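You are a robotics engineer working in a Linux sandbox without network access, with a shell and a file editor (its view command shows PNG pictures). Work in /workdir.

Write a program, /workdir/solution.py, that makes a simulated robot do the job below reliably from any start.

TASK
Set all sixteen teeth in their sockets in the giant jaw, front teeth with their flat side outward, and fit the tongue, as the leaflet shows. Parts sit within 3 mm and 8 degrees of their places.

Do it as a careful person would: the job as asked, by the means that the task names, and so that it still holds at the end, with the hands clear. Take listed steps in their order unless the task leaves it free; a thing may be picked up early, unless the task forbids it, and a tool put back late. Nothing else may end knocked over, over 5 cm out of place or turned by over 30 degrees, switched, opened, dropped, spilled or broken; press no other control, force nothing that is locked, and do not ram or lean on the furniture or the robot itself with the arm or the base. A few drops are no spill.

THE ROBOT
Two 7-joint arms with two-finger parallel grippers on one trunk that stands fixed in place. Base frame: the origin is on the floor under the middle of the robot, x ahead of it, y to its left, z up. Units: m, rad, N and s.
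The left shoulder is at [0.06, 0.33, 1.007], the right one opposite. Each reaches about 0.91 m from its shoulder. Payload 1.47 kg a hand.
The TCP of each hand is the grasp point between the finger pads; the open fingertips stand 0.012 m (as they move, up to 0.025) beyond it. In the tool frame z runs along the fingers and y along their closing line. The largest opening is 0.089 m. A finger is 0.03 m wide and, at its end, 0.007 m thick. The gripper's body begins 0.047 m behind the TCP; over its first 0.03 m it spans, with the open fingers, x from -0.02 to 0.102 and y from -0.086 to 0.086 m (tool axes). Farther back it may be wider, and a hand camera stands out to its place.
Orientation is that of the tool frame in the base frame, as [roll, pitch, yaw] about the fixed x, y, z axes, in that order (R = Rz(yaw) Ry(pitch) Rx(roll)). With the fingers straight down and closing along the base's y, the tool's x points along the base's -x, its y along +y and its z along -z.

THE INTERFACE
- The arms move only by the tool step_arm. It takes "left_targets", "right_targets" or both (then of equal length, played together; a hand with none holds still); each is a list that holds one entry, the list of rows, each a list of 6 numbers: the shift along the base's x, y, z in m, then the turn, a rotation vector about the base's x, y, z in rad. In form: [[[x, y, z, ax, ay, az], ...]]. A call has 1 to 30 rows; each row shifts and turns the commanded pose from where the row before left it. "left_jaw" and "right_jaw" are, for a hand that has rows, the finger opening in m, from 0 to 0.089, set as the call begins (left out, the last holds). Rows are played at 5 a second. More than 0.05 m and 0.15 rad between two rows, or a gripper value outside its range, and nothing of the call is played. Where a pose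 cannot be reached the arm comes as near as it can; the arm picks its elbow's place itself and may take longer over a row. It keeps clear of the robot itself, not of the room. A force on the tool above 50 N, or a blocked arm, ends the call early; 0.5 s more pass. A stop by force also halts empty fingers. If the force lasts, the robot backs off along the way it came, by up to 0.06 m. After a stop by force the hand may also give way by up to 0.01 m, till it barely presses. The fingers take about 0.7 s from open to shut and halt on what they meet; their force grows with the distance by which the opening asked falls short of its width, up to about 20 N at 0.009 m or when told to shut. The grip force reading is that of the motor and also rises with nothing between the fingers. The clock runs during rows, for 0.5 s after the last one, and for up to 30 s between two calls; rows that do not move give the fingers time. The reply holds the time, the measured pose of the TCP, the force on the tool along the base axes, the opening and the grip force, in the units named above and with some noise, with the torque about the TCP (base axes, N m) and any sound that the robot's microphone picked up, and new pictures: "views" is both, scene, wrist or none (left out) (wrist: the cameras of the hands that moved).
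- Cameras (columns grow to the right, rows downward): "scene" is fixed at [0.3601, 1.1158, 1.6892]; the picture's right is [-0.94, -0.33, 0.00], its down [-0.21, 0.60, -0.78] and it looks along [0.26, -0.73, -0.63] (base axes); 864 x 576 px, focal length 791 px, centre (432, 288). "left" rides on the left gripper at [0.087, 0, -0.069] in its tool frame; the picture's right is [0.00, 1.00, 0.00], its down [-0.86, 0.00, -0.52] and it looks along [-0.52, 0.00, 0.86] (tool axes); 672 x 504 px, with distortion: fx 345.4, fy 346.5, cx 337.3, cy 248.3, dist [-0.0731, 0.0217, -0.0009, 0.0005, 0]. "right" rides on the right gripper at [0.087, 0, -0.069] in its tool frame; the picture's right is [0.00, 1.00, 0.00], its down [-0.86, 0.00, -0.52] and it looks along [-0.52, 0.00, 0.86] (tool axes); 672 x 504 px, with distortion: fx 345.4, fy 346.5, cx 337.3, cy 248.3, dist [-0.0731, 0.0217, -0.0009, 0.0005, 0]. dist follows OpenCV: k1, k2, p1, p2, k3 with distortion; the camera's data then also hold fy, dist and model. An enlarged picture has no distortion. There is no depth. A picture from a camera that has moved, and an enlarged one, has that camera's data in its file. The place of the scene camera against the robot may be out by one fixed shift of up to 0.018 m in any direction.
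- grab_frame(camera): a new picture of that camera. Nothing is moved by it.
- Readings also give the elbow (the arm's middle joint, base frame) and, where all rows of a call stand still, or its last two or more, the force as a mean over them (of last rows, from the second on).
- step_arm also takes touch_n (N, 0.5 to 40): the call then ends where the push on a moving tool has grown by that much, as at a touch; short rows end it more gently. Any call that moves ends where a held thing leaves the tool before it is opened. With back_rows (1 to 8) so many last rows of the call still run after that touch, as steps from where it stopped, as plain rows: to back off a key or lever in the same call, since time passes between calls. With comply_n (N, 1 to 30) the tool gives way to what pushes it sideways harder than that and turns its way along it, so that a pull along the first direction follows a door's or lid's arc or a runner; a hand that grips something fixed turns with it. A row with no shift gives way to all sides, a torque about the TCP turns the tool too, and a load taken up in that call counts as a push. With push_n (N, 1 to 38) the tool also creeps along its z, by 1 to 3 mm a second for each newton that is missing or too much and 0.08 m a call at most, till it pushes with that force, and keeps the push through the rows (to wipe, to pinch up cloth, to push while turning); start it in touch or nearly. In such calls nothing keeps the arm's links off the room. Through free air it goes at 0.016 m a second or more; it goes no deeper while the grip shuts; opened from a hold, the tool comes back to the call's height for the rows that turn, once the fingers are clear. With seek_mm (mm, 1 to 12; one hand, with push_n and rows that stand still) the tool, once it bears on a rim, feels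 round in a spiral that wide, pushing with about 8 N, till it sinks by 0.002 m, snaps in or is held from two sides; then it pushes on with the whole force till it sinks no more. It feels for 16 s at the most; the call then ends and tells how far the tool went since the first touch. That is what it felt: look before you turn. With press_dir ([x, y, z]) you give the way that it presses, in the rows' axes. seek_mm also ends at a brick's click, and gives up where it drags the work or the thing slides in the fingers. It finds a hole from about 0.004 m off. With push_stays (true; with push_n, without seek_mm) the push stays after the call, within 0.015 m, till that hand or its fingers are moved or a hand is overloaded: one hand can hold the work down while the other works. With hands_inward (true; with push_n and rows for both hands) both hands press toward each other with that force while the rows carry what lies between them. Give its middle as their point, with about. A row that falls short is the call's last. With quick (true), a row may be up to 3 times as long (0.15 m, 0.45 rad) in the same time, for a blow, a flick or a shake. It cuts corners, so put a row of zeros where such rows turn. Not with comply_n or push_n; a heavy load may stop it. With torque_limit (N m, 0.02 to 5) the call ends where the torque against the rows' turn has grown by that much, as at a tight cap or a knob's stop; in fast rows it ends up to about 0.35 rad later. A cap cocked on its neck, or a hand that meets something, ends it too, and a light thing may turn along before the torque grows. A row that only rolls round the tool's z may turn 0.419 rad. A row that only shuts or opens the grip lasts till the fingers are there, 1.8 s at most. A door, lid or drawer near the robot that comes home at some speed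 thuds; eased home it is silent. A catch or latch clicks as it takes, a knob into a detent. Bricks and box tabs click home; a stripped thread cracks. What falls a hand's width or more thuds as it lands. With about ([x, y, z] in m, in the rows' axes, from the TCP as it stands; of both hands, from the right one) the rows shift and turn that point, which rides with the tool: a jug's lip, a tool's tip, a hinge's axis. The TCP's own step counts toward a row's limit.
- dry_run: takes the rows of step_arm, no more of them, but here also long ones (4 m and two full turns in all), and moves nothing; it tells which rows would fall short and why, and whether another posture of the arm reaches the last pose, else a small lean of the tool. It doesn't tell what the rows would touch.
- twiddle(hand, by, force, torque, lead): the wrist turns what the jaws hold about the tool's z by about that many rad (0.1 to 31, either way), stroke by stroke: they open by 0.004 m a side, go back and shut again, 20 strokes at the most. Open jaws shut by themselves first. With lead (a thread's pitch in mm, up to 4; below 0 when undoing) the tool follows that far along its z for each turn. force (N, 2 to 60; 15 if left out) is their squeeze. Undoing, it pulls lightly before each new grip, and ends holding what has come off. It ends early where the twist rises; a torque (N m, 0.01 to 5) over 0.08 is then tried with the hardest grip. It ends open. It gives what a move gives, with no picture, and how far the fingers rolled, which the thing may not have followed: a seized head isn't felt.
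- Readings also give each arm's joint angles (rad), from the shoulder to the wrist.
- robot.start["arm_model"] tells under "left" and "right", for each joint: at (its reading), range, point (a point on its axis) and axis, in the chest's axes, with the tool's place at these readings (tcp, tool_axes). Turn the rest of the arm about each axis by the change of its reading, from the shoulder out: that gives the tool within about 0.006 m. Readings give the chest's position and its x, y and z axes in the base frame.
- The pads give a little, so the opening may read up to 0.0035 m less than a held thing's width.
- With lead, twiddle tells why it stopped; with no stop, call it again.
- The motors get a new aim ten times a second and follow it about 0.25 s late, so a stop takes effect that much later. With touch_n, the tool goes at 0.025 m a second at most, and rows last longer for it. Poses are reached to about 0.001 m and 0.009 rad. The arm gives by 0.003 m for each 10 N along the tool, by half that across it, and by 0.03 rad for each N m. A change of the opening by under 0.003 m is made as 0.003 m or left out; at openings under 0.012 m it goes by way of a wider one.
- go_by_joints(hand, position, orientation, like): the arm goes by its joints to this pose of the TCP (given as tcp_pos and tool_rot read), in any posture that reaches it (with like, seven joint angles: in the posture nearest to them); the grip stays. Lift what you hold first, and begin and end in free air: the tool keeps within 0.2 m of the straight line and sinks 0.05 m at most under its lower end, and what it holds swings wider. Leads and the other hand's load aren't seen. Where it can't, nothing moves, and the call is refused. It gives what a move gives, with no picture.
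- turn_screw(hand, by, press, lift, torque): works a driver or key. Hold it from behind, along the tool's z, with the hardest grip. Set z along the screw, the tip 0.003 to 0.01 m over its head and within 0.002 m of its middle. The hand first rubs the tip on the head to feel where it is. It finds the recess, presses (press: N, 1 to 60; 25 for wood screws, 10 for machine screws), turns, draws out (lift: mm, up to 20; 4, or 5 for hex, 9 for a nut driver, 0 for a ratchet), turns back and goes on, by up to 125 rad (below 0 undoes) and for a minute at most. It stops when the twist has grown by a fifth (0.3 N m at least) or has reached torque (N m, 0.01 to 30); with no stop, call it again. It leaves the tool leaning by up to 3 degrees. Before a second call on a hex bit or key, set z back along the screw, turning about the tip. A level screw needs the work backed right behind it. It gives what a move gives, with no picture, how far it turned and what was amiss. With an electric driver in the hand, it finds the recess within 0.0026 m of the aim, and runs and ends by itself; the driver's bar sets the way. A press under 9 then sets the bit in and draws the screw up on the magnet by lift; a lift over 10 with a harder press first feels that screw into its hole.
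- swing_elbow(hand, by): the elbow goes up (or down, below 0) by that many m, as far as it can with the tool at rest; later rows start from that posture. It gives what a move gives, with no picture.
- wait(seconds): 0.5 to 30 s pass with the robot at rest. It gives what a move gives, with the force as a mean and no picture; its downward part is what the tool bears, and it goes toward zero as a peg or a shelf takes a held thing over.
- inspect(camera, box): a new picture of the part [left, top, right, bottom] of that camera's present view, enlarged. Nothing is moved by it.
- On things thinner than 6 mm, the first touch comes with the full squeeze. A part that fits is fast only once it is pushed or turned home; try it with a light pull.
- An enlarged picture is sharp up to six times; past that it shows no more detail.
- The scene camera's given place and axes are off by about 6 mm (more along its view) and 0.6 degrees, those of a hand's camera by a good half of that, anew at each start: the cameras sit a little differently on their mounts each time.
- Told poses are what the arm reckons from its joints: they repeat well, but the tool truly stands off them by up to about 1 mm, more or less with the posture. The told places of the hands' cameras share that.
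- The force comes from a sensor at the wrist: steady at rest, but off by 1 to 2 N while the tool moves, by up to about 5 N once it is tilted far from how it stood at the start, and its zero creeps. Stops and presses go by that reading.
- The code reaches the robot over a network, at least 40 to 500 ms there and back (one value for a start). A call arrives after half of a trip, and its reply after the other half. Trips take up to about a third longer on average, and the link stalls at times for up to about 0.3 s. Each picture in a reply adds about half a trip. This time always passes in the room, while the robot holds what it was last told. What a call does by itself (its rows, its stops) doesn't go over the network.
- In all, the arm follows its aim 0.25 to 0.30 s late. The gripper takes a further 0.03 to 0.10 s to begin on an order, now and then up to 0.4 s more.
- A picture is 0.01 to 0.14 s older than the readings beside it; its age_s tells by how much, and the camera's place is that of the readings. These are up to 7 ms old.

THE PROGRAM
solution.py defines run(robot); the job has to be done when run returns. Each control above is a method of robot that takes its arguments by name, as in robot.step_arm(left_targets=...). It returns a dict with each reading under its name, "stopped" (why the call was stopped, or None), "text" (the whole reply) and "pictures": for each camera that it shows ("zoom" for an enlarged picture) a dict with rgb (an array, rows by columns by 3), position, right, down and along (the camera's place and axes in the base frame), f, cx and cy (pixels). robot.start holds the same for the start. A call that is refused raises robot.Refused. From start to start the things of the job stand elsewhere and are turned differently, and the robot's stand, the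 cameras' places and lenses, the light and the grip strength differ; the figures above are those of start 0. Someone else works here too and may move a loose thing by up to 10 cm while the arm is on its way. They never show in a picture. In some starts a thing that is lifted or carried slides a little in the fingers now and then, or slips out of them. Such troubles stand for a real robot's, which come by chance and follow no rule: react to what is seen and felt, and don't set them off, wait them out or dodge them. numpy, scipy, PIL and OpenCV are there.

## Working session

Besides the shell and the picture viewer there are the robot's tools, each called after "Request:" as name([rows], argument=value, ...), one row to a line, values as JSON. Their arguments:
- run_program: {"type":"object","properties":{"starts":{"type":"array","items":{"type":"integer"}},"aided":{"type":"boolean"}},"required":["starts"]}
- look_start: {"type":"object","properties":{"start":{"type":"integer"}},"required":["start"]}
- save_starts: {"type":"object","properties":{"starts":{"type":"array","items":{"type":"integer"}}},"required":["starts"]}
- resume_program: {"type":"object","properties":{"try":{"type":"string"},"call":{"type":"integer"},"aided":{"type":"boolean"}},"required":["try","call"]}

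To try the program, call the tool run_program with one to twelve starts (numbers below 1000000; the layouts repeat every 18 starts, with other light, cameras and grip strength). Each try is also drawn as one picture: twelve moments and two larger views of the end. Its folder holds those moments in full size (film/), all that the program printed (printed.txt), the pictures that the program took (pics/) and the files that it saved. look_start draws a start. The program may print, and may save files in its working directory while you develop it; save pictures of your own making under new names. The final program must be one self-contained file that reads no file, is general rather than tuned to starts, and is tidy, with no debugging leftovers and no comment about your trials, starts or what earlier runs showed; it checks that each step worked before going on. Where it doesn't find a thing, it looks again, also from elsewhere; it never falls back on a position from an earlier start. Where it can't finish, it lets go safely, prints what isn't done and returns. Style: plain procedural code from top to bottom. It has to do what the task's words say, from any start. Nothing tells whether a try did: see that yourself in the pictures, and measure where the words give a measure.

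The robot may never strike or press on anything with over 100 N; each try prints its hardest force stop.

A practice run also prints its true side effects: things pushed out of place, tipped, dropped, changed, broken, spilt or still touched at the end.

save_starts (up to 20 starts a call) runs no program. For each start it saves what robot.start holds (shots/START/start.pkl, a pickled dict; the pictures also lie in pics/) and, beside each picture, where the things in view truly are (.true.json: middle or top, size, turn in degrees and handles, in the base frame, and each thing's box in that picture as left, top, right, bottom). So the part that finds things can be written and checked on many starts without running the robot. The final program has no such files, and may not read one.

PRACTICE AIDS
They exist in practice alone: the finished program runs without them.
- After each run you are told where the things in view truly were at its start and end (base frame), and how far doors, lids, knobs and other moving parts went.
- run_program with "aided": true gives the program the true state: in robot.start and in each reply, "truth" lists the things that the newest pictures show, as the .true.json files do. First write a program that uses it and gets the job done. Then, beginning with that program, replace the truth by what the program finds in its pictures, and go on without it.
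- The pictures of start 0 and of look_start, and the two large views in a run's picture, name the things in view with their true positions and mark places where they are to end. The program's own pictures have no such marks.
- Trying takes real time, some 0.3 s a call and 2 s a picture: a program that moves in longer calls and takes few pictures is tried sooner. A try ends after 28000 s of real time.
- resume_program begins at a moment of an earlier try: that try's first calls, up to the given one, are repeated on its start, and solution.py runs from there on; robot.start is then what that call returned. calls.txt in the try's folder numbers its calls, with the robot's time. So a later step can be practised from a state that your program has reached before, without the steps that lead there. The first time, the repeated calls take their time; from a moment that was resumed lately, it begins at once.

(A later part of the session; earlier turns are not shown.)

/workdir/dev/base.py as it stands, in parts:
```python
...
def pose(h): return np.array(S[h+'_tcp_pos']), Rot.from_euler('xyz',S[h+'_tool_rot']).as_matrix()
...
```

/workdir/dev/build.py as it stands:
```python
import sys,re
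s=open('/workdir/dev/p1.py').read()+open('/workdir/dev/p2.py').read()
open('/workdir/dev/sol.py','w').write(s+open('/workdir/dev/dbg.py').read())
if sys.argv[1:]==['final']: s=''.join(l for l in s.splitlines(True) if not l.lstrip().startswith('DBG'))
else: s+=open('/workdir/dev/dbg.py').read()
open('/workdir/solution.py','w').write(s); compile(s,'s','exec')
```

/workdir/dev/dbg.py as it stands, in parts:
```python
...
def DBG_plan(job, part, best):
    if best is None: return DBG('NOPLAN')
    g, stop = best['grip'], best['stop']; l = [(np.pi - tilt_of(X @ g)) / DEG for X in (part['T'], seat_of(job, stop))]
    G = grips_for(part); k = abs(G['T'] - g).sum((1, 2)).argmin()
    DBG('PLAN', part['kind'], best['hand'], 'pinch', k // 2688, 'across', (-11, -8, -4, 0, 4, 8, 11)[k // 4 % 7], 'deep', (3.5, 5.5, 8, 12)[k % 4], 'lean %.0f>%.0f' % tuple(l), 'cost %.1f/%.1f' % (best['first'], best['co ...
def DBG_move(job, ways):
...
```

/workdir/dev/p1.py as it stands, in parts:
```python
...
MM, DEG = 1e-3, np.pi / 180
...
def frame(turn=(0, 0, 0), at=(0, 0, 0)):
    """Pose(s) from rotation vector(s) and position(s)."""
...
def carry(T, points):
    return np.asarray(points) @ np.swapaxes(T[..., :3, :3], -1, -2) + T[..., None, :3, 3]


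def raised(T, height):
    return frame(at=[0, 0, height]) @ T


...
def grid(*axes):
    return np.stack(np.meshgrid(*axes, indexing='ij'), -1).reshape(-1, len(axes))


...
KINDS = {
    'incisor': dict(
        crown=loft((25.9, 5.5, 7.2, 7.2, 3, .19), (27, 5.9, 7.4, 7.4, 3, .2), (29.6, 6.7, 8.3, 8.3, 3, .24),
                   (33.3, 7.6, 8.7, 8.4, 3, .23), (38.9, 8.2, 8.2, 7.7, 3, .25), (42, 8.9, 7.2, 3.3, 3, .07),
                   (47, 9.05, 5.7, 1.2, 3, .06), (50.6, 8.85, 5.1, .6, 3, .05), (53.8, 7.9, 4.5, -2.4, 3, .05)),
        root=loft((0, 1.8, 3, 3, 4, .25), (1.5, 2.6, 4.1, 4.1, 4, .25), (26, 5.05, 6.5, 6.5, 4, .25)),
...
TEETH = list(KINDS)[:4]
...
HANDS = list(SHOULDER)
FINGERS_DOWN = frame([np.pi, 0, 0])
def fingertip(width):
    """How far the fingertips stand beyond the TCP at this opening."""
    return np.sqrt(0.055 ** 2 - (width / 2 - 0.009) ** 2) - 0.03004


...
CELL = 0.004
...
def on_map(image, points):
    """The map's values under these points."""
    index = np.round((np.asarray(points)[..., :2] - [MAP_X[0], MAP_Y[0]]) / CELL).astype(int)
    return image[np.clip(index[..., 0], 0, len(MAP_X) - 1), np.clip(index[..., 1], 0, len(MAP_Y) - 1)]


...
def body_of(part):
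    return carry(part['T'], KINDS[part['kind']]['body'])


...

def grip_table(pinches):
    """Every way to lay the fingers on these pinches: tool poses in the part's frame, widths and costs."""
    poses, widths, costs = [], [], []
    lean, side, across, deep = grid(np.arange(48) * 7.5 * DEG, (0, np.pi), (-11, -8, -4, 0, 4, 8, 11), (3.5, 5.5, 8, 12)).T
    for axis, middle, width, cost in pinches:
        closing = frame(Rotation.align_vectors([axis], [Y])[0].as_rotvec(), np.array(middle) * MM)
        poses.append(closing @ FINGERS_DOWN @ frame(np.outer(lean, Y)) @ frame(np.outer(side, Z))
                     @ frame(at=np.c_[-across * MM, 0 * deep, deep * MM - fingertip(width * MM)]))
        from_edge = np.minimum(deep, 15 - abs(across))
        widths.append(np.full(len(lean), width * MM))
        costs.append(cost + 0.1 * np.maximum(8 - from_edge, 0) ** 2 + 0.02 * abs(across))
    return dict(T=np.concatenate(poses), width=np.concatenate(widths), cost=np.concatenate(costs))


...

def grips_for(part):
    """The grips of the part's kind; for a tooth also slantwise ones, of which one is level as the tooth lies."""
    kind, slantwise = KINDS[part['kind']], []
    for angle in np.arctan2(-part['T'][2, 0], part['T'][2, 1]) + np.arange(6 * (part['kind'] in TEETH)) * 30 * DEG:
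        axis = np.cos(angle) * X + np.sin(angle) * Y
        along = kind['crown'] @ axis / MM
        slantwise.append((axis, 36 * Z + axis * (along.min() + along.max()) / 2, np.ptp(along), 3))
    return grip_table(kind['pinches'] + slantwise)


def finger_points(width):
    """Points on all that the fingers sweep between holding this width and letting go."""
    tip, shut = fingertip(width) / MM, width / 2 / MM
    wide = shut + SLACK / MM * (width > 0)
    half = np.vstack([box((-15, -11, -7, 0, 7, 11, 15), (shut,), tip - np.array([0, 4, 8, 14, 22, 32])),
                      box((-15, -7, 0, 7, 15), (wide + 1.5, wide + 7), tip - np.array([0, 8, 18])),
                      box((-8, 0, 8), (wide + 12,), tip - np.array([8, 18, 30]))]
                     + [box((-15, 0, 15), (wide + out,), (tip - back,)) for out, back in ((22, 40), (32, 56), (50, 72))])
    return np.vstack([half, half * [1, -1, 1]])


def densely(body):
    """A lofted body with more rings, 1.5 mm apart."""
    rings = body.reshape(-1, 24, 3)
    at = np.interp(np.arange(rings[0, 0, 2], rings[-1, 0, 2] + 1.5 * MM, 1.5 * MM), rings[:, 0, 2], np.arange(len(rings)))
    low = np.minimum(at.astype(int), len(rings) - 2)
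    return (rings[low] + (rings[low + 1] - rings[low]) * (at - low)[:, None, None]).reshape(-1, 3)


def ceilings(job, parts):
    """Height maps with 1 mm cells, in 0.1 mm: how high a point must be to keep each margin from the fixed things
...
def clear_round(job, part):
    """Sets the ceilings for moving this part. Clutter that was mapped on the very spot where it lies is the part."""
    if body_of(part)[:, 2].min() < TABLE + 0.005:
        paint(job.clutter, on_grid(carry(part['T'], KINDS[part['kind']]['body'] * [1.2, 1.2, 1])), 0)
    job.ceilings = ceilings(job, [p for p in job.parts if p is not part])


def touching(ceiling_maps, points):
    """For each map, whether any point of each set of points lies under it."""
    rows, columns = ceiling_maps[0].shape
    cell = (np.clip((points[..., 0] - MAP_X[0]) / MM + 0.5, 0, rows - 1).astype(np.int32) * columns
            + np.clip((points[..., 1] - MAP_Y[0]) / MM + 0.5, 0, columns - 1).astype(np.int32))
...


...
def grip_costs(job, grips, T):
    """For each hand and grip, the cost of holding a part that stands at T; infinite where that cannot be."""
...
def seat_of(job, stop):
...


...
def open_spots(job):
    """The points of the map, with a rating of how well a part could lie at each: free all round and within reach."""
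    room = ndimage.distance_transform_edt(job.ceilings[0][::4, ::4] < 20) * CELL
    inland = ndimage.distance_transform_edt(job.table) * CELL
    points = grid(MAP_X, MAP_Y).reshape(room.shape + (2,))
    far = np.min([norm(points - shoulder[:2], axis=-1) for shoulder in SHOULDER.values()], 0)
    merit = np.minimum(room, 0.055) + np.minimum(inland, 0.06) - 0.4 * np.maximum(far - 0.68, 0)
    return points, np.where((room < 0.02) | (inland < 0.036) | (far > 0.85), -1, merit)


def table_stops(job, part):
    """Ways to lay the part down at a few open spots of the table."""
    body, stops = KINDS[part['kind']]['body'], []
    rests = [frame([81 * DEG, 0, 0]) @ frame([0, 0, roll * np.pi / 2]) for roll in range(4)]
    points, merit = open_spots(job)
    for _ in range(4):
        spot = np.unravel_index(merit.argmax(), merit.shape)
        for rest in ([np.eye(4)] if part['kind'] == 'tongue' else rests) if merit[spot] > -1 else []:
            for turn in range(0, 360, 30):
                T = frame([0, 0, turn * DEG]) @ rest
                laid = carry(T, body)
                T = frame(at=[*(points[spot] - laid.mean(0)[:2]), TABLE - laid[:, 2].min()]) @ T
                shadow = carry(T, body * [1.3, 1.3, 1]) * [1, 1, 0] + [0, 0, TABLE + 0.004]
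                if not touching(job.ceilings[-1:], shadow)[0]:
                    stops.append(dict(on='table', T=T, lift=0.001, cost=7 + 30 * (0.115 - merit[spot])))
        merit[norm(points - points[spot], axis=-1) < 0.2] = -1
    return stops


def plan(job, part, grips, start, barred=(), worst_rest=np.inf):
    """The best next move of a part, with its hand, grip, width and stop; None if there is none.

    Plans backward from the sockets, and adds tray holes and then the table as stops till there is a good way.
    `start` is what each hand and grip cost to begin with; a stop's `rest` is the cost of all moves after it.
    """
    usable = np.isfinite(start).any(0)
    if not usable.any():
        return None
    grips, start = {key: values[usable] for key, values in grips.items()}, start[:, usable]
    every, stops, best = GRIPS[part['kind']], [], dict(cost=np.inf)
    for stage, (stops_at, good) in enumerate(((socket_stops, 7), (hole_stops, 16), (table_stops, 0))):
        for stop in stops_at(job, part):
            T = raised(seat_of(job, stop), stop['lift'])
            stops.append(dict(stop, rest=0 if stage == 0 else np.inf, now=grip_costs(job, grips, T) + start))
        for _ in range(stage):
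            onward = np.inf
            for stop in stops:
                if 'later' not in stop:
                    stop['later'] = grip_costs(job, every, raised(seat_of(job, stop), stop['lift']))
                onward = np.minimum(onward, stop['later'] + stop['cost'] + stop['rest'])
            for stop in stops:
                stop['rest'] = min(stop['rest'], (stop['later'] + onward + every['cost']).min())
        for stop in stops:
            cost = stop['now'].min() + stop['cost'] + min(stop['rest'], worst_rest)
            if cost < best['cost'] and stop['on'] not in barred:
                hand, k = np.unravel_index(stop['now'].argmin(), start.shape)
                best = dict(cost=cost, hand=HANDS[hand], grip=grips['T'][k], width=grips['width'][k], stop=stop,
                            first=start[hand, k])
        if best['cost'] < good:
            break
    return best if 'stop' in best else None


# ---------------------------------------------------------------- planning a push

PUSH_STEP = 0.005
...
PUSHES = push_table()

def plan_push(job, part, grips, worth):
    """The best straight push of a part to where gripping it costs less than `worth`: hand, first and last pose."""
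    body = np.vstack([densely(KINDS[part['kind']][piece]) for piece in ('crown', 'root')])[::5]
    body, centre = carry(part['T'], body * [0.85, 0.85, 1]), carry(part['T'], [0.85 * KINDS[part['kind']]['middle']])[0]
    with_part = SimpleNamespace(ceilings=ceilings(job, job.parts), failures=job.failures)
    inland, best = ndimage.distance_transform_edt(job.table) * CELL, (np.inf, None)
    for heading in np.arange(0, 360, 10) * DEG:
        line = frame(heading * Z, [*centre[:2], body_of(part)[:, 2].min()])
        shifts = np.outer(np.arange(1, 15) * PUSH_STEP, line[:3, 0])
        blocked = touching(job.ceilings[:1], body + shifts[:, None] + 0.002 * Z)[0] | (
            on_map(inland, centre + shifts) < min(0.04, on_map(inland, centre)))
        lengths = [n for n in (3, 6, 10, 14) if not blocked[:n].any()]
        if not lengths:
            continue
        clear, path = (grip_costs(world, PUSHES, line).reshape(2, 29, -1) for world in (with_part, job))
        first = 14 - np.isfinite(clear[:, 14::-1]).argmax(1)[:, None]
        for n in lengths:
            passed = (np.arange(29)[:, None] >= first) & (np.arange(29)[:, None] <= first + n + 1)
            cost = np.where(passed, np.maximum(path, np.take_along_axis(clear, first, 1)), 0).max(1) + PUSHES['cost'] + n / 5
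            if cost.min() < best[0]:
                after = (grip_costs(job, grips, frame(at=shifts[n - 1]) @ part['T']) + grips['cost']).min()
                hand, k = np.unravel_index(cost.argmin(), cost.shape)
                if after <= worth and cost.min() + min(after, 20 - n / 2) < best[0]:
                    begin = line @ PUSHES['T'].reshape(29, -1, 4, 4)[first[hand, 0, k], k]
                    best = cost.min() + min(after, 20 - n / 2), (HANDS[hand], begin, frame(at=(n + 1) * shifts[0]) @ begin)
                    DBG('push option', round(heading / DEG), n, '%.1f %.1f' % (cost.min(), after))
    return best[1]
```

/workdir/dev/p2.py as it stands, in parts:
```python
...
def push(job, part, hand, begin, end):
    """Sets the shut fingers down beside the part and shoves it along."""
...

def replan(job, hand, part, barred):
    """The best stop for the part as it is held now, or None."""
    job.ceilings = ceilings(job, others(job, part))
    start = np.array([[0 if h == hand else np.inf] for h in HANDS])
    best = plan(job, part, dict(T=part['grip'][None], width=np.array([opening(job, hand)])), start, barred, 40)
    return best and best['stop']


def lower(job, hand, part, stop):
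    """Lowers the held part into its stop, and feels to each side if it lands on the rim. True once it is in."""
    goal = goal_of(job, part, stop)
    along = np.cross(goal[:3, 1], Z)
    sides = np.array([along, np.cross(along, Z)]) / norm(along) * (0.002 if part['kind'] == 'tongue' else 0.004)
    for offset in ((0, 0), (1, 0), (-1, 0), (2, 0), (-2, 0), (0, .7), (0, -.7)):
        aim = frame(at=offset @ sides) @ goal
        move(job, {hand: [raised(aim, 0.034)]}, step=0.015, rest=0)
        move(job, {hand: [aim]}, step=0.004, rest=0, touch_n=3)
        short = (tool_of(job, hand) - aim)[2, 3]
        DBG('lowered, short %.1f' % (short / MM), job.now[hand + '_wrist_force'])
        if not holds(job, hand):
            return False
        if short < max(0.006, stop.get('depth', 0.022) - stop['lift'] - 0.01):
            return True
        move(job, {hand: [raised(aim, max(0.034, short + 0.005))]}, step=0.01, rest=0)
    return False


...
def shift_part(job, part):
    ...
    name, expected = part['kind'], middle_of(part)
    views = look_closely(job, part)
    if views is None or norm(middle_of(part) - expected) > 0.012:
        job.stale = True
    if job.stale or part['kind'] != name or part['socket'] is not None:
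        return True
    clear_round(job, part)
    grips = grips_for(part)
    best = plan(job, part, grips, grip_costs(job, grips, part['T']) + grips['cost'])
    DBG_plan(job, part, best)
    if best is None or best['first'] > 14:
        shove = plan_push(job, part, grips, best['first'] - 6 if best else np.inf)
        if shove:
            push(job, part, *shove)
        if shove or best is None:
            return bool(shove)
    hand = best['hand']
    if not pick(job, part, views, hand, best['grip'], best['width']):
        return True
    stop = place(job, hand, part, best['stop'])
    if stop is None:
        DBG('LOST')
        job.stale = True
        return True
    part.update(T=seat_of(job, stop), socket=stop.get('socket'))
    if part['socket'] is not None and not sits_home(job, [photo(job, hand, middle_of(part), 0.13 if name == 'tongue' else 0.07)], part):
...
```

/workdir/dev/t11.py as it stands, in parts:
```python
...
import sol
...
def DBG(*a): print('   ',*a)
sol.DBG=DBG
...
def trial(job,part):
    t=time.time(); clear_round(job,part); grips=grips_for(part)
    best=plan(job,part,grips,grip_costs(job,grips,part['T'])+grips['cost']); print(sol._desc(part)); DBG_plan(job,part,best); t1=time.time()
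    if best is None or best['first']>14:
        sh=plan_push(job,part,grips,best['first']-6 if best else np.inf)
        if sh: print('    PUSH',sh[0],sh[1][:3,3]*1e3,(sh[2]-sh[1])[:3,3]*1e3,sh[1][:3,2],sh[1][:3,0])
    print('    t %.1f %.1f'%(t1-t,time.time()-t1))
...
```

```bash
cd /workdir/dev; python - <<'E'
s=open('p1.py').read()
def rep(a,b,n=1):
    global s
    assert s.count(a)==n,(a,s.count(a)); s=s.replace(a,b)
i=s.index('def grip_table('); j=s.index('def finger_points(')
s=s[:i]+'''def grips_for(part):
    """Every way to pinch the part: tool poses in the part's frame, widths and costs.

    A tooth can also be pinched slantwise; the first of those pinches is level as the tooth lies now.
    """
    kind, poses, widths, costs = KINDS[part['kind']], [], [], []
    pinches, level = list(kind['pinches']), np.arctan2(-part['T'][2, 0], part['T'][2, 1])
    for angle in level + np.arange(6) * 30 * DEG if part['kind'] in TEETH else []:
        axis = np.cos(angle) * X + np.sin(angle) * Y
        along = kind['crown'] @ axis / MM
        pinches.append((axis, 36 * Z + axis * (along.min() + along.max()) / 2, np.ptp(along), 5))
    lean, side, across, deep = grid(np.arange(48) * 7.5 * DEG, (0, np.pi), (-11, -8, -4, 0, 4, 8, 11), (3.5, 5.5, 8, 12)).T
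    for axis, middle, width, cost in pinches:
        closing = frame(Rotation.align_vectors([axis], [Y])[0].as_rotvec(), np.array(middle) * MM)
        poses.append(closing @ FINGERS_DOWN @ frame(np.outer(lean, Y)) @ frame(np.outer(side, Z))
                     @ frame(at=np.c_[-across * MM, 0 * deep, deep * MM - fingertip(width * MM)]))
        from_edge = np.minimum(deep, 15 - abs(across))
        widths.append(np.full(len(lean), width * MM))
        costs.append(cost + 0.1 * np.maximum(8 - from_edge, 0) ** 2 + 0.02 * abs(across))
    return dict(T=np.concatenate(poses), width=np.concatenate(widths), cost=np.concatenate(costs))


'''+s[j:]
i=s.index('def plan(job'); j=s.index('# ---------------------------------------------------------------- planning a push')
s=s[:i]+'''def plan(job, part, grips, start, barred=(), worst_rest=np.inf):
    """The best next move of a part (None if there is none), and what each hand and grip would cost from there on.

    Plans backward from the sockets, and adds tray holes and then the table as stops till there is a good way.
    `start` is what each hand and grip cost to begin with; a stop's `rest` is the cost of all moves after it.
    """
    stops, costs, best = [], [], dict(cost=np.inf)
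    onward = np.full(start.shape, np.inf)
    for stage, (stops_at, good) in enumerate(((socket_stops, 7), (hole_stops, 16), (table_stops, 0))):
        for stop in stops_at(job, part):
            stops.append(dict(stop, rest=0 if stage == 0 else np.inf))
            costs.append(grip_costs(job, grips, raised(seat_of(job, stop), stop['lift'])))
        for again in range(stage + 1):
            for stop, cost in zip(stops, costs) if again else ():
                stop['rest'] = min(stop['rest'], (cost + onward + grips['cost']).min())
            for stop, cost in zip(stops, costs):
                onward = np.minimum(onward, cost + stop['cost'] + stop['rest'])
        for stop, cost in zip(stops, costs):
            total = start + cost + stop['cost'] + min(stop['rest'], worst_rest)
            if total.min() < best['cost'] and stop['on'] not in barred:
                hand, k = np.unravel_index(total.argmin(), total.shape)
                best = dict(cost=total.min(), hand=HANDS[hand], grip=grips['T'][k], width=grips['width'][k], stop=stop)
        if best['cost'] < good:
            break
    return best, onward + grips['cost']


'''+s[j:]
i=s.index('def plan_push(')
s=s[:i]+'''def plan_push(job, part, grips, onward, limit):
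    """The best straight push of a part, if with all later moves it costs less than the limit: hand, first and last pose.

    Where no single push makes a grip possible, the one that gains most room is taken.
    """
    kind, steps = KINDS[part['kind']], np.arange(29)[:, None]
    body = carry(part['T'], np.vstack([densely(kind['crown']), densely(kind['root'])])[::5] * [0.85, 0.85, 1])
    centre = carry(part['T'], [0.85 * kind['middle']])[0]
    with_part = SimpleNamespace(ceilings=ceilings(job, job.parts), failures=job.failures)
    inland, merit, best = ndimage.distance_transform_edt(job.table) * CELL, open_spots(job)[1], None
    for heading in np.arange(0, 360, 10) * DEG:
        line = frame(heading * Z, [*centre[:2], body_of(part)[:, 2].min()])
        shifts = np.outer(np.arange(1, 15) * PUSH_STEP, line[:3, 0])
        blocked = touching(job.ceilings[:1], body + shifts[:, None] + 0.002 * Z)[0]
        blocked |= on_map(inland, centre + shifts) < min(0.05, on_map(inland, centre))
        if blocked[:3].any():
            continue
        clear, path = (grip_costs(world, PUSHES, line).reshape(2, 29, -1) for world in (with_part, job))
        first = 14 - np.isfinite(clear[:, 14::-1]).argmax(1)[:, None]
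        path = np.maximum(path, np.take_along_axis(clear, first, 1))
        for n in [n for n in (3, 6, 10, 14) if not blocked[:n].any()]:
            cost = np.where((steps >= first) & (steps <= first + n + 1), path, 0).max(1) + PUSHES['cost'] + 8 + n / 5
            if cost.min() < limit:
                after = (grip_costs(job, grips, frame(at=shifts[n - 1]) @ part['T']) + onward).min()
                total = cost.min() + min(after, 80 - 300 * on_map(merit, centre + shifts[n - 1]))
                if total < limit:
                    hand, k = np.unravel_index(cost.argmin(), cost.shape)
                    begin = line @ PUSHES['T'].reshape(29, -1, 4, 4)[first[hand, 0, k], k]
                    limit, best = total, (HANDS[hand], begin, frame(at=(n + 1) * shifts[0]) @ begin)
                    why = 'push option', round(heading / DEG), n, '%.1f %.1f' % (cost.min(), after)
    DBG(*why) if best else None
    return best
'''
rep("    return points, np.where((room < 0.02) | (inland < 0.036) | (far > 0.85), -1, merit)","    return points, merit - 0.1 * ((room < 0.02) | (inland < 0.036) | (far > 0.85))")
rep("if merit[spot] > -1 else []:","if merit[spot] > 0.015 else []:")
open('p1.py','w').write(s)
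s=open('p2.py').read()
i=s.index('def replan('); j=s.index('def lower(')
s=s[:i]+'''def replan(job, hand, part, barred):
    """The best stop for the part as it is held now, or None."""
    clear_round(job, part)
    held = dict(T=part['grip'], width=part['width'], cost=np.inf)
    grips = {key: np.concatenate([[held[key]], values]) for key, values in grips_for(part).items()}
    start = np.full((2, len(grips['T'])), np.inf)
    start[HANDS.index(hand), 0] = 0
    return plan(job, part, grips, start, barred, 40)[0].get('stop')


'''+s[j:]
i=s.index("    best = plan(job, part, grips, grip_costs"); j=s.index("    hand = best['hand']\n")
s=s[:i]+'''    best, onward = plan(job, part, grips, grip_costs(job, grips, part['T']) + grips['cost'])
    DBG_plan(job, part, best)
    shove = best['cost'] > 24 and plan_push(job, part, grips, onward, best['cost'])
    if shove:
        push(job, part, *shove)
    if shove or 'stop' not in best:
        return bool(shove)
'''+s[j:]
open('p2.py','w').write(s)
s=open('dbg.py').read()
s=s.replace("if best is None: return DBG('NOPLAN')","if 'stop' not in best: return DBG('NOPLAN')").replace("'cost %.1f/%.1f' % (best['first'], best['cost'])","'cost %.1f' % best['cost']")
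open('dbg.py','w').write(s)
s=open('t11.py').read()
s=s.replace("best=plan(","best,onward=plan(").replace("if best is None or best['first']>14:","if best['cost']>24:").replace("plan_push(job,part,grips,best['first']-6 if best else np.inf)","plan_push(job,part,grips,onward,best['cost'])")
open('t11.py','w').write(s)
E
python build.py; python t11.py
```

```text
014_start18 mol [885.8 498.5  11.4] tilt 179 yaw 69 sc 0.73/0.65
    NOPLAN
    push option 300 6 10.9 18.3
    PUSH left [856.  515.9 772.2] [ 17.5 -30.3   0. ] [ 0.6  0.4 -0.7] [0.6 0.4 0.7]
    t 9.5 1.5
014_start19 pre [713.   96.4  13.7] tilt 79 yaw 139 sc 0.88/0.74
    NOPLAN
    push option 0 14 13.3 20.0
    PUSH left [678.   98.5 771.8] [75.  0.  0.] [ 0.2 -0.1 -1. ] [1.  0.  0.2]
    t 9.4 0.9
014_start21 inc [ 758.8 -187.8   39.9] tilt 0 yaw -75 sc 0.85/0.74
    PLAN incisor right pinch 1 across -8 deep 8 lean 7>7 cost 7.3 5 None lift 1.0
    t 0.7 0.0
014_start21 inc [ 668.  -193.5   39.4] tilt 0 yaw 63 sc 0.79/0.72
    PLAN incisor right pinch 10 across 0 deep 5.5 lean 23>22 cost 8.9 jaw 1 lift 4.0
    t 0.7 0.0
014_start22 inc [590.9 533.7   8.6] tilt 118 yaw 33 sc 0.78/0.79
    NOPLAN
    push option 260 14 11.6 17.6
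    PUSH left [600.6 557.3 768.6] [-13.  -73.9   0. ] [-0.1  0.2 -1. ] [ 1.  -0.2 -0.1]
    t 9.7 5.1
014_start25 inc [575.3 391.6   7.7] tilt 83 yaw -168 sc 1.01/0.85
    PLAN incisor left pinch 7 across -11 deep 5.5 lean 75>7 cost 13.4 jaw 0 lift 1.0
    t 0.7 0.0
014_start28 inc [ 578.4 -154.5   11. ] tilt 82 yaw 174 sc 0.92/0.78
    PLAN incisor left pinch 2 across -11 deep 5.5 lean 67>15 cost 7.2 jaw 1 lift 1.0
    t 0.7 0.0
014_start28 mol [868.4 454.9  14.9] tilt 76 yaw -165 sc 0.83/0.73
    PLAN molar left pinch 2 across -8 deep 8 lean 37>31 cost 18.6 table None lift 1.0
    t 10.2 0.0
```

```bash
cd /workdir; ls; ls dev; wc -l dev/p1.py dev/p2.py dev/dbg.py; cat dev/build.py; cat dev/dbg.py
```

```text
dev
pics
runs
shots
solution.py
start0
v
P.pkl
W.pkl
__pycache__
ba1.py
ba2.pkl
ba2.py
ba3.py
ba4.py
base.py
build.py
cal10.pkl
cal10.py
cal12.pkl
cal16.pkl
cal9.pkl
core.py
crowns.pkl
dbg.py
geo.py
jobs.pkl
meas1.py
meas2.py
meas3.py
mk_exp1.py
mont.py
p1.py
p1_old.py
p1_v2.py
p2.py
p2_v2.py
replay.py
rp.py
shape1.py
sheet.py
show.py
sm.py
sol.py
t1.py
t10.py
t11.py
t2.py
t3.py
t4.py
t5.py
t6.py
t7.py
t8.py
t9.py
truth.pkl
vp.py
  948 dev/p1.py
  524 dev/p2.py
   51 dev/dbg.py
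 1523 total
import sys,re
s=open('/workdir/dev/p1.py').read()+open('/workdir/dev/p2.py').read()
open('/workdir/dev/sol.py','w').write(s+open('/workdir/dev/dbg.py').read())
if sys.argv[1:]==['final']: s=''.join(l for l in s.splitlines(True) if not l.lstrip().startswith('DBG'))
else: s+=open('/workdir/dev/dbg.py').read()
open('/workdir/solution.py','w').write(s); compile(s,'s','exec')


# ---- development harness
import pickle, time, os, sys
np.set_printoptions(suppress=True, linewidth=200, precision=1)
_J = [None]; _LOG = [None]; _N = [0]
def DBG(*a):
    if _LOG[0] is None: _LOG[0] = open(os.environ.get('DBGLOG', 'log.txt'), 'w')
    print('%4d %5.0f' % (_N[0], _J[0].now['time'] if _J[0] else 0), *a, file=_LOG[0], flush=True)
def DBG_job(job): _J[0] = job
def _desc(p):
    T = p['T']; return f"{p['kind'][:3]} {(middle_of(p) * 1e3 - [0, 0, 740])} tilt {tilt_of(T) / DEG:.0f} yaw {np.arctan2(T[1, 1], T[0, 1]) / DEG:.0f} sc {p['score']:.2f}/{p['shows']:.2f}"
def _true(p):
    tr = [t for t in _J[0].now.get('truth') or [] if t['name'].endswith('tooth') or t['name'] == 'tongue']
    if not tr: return ''
    c = carry(p['T'], [[0, 0, KINDS[p['kind']]['crown'][:, 2].max() / 2]])[0]
    t = min(tr, key=lambda t: norm(c - t['centre']))
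    return f"| true {t['name'][:3]} d {(t['centre'] - c) * 1e3} tilt {t['tilt']} yaw {(t['yaw'] + 90) % 360 - 180:.0f}"
def DBG_part(tag, p, old):
    DBG(tag, 'None' if p is None else _desc(p) + ' moved %.1f %.0f ' % (norm(middle_of(p) - middle_of(old)) * 1e3, apart(p['T'], old['T'])[1] / DEG) + _true(p))
def DBG_survey(job):
    DBG('SURVEY jaw', job.jaw[:3, 3] * 1e3, '%.1f' % (turn_of(job.jaw)[2] / DEG), 'trays', [(T[:2, 3] * 1e3, round(turn_of(T)[2] / DEG)) for T in job.trays.values()], 
        ' '.join('%s%.0f' % (p['kind'][0], 100 * p['score']) for p in job.parts if p['socket'] is None))
def DBG_plan(job, part, best):
    if 'stop' not in best: return DBG('NOPLAN')
    g, stop = best['grip'], best['stop']; l = [(np.pi - tilt_of(X @ g)) / DEG for X in (part['T'], seat_of(job, stop))]
    G = grips_for(part); k = abs(G['T'] - g).sum((1, 2)).argmin()
    DBG('PLAN', part['kind'], best['hand'], 'pinch', k // 2688, 'across', (-11, -8, -4, 0, 4, 8, 11)[k // 4 % 7], 'deep', (3.5, 5.5, 8, 12)[k % 4], 'lean %.0f>%.0f' % tuple(l), 'cost %.1f' % best['cost'], stop['on'], stop.get('socket'), 'lift', stop['lift'] * 1e3)
def DBG_move(job, ways):
    for h, poses in ways.items():
        d, a = apart(tool_of(job, h), poses[-1])
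        if d > 0.002 or a > 1.5 * DEG: DBG('SHORT', h, '%.1f mm %.1f deg' % (d * 1e3, a / DEG), poses[-1][:3, 3] * 1e3, 'lean %.0f' % (180 - tilt_of(poses[-1]) / DEG), 'stretch %.0f' % (stretch(h, poses[-1]) * 1e3), np.array(job.now[h + '_joint angles']))
def DBG_fly(job, h, T, like):
    d, a = apart(tool_of(job, h), T); q = np.array(job.now[h + '_joint angles'])
    if d > 0.003 or a > 2 * DEG or abs(q - like).max() > 0.9 or job.now['stopped']: DBG('FLY', h, '%.1f mm %.1f deg' % (d * 1e3, a / DEG), q, np.array(like), job.now['stopped'])
def DBG_grip(job, hand, part, best):
    D = inv(tool_of(job, hand)) @ best[1]; c = carry(inv(part['grip']), [KINDS[part['kind']]['middle']])
    DBG('grip', (carry(D, c) - c)[0] * 1e3, turn_of(D) / DEG, '%.2f' % best[0], _true(dict(part, T=best[1] @ inv(part['grip']))))
class Logged:
    def __init__(self, robot):
        self.r = robot; self.start = robot.start; self.Refused = robot.Refused; self.f = open('calls.pkl', 'wb'); self.save('start', {}, robot.start)
    def save(self, name, args, reply):
        reply = dict(reply); reply['pictures'] = {k: dict(p, rgb=cv2.imencode('.png', np.asarray(p['rgb']))[1]) for k, p in (reply.get('pictures') or {}).items() if k != 'scene'}
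        pickle.dump((name, args, reply), self.f); self.f.flush()
    def __getattr__(self, name):
        def f(**a):
            r = getattr(self.r, name)(**a); _N[0] += 1; self.save(name, a, r); return r
        return f
_run = run
def run(robot):
    t = time.process_time(); _run(Logged(robot)); DBG('END cpu %.0f' % (time.process_time() - t))
```

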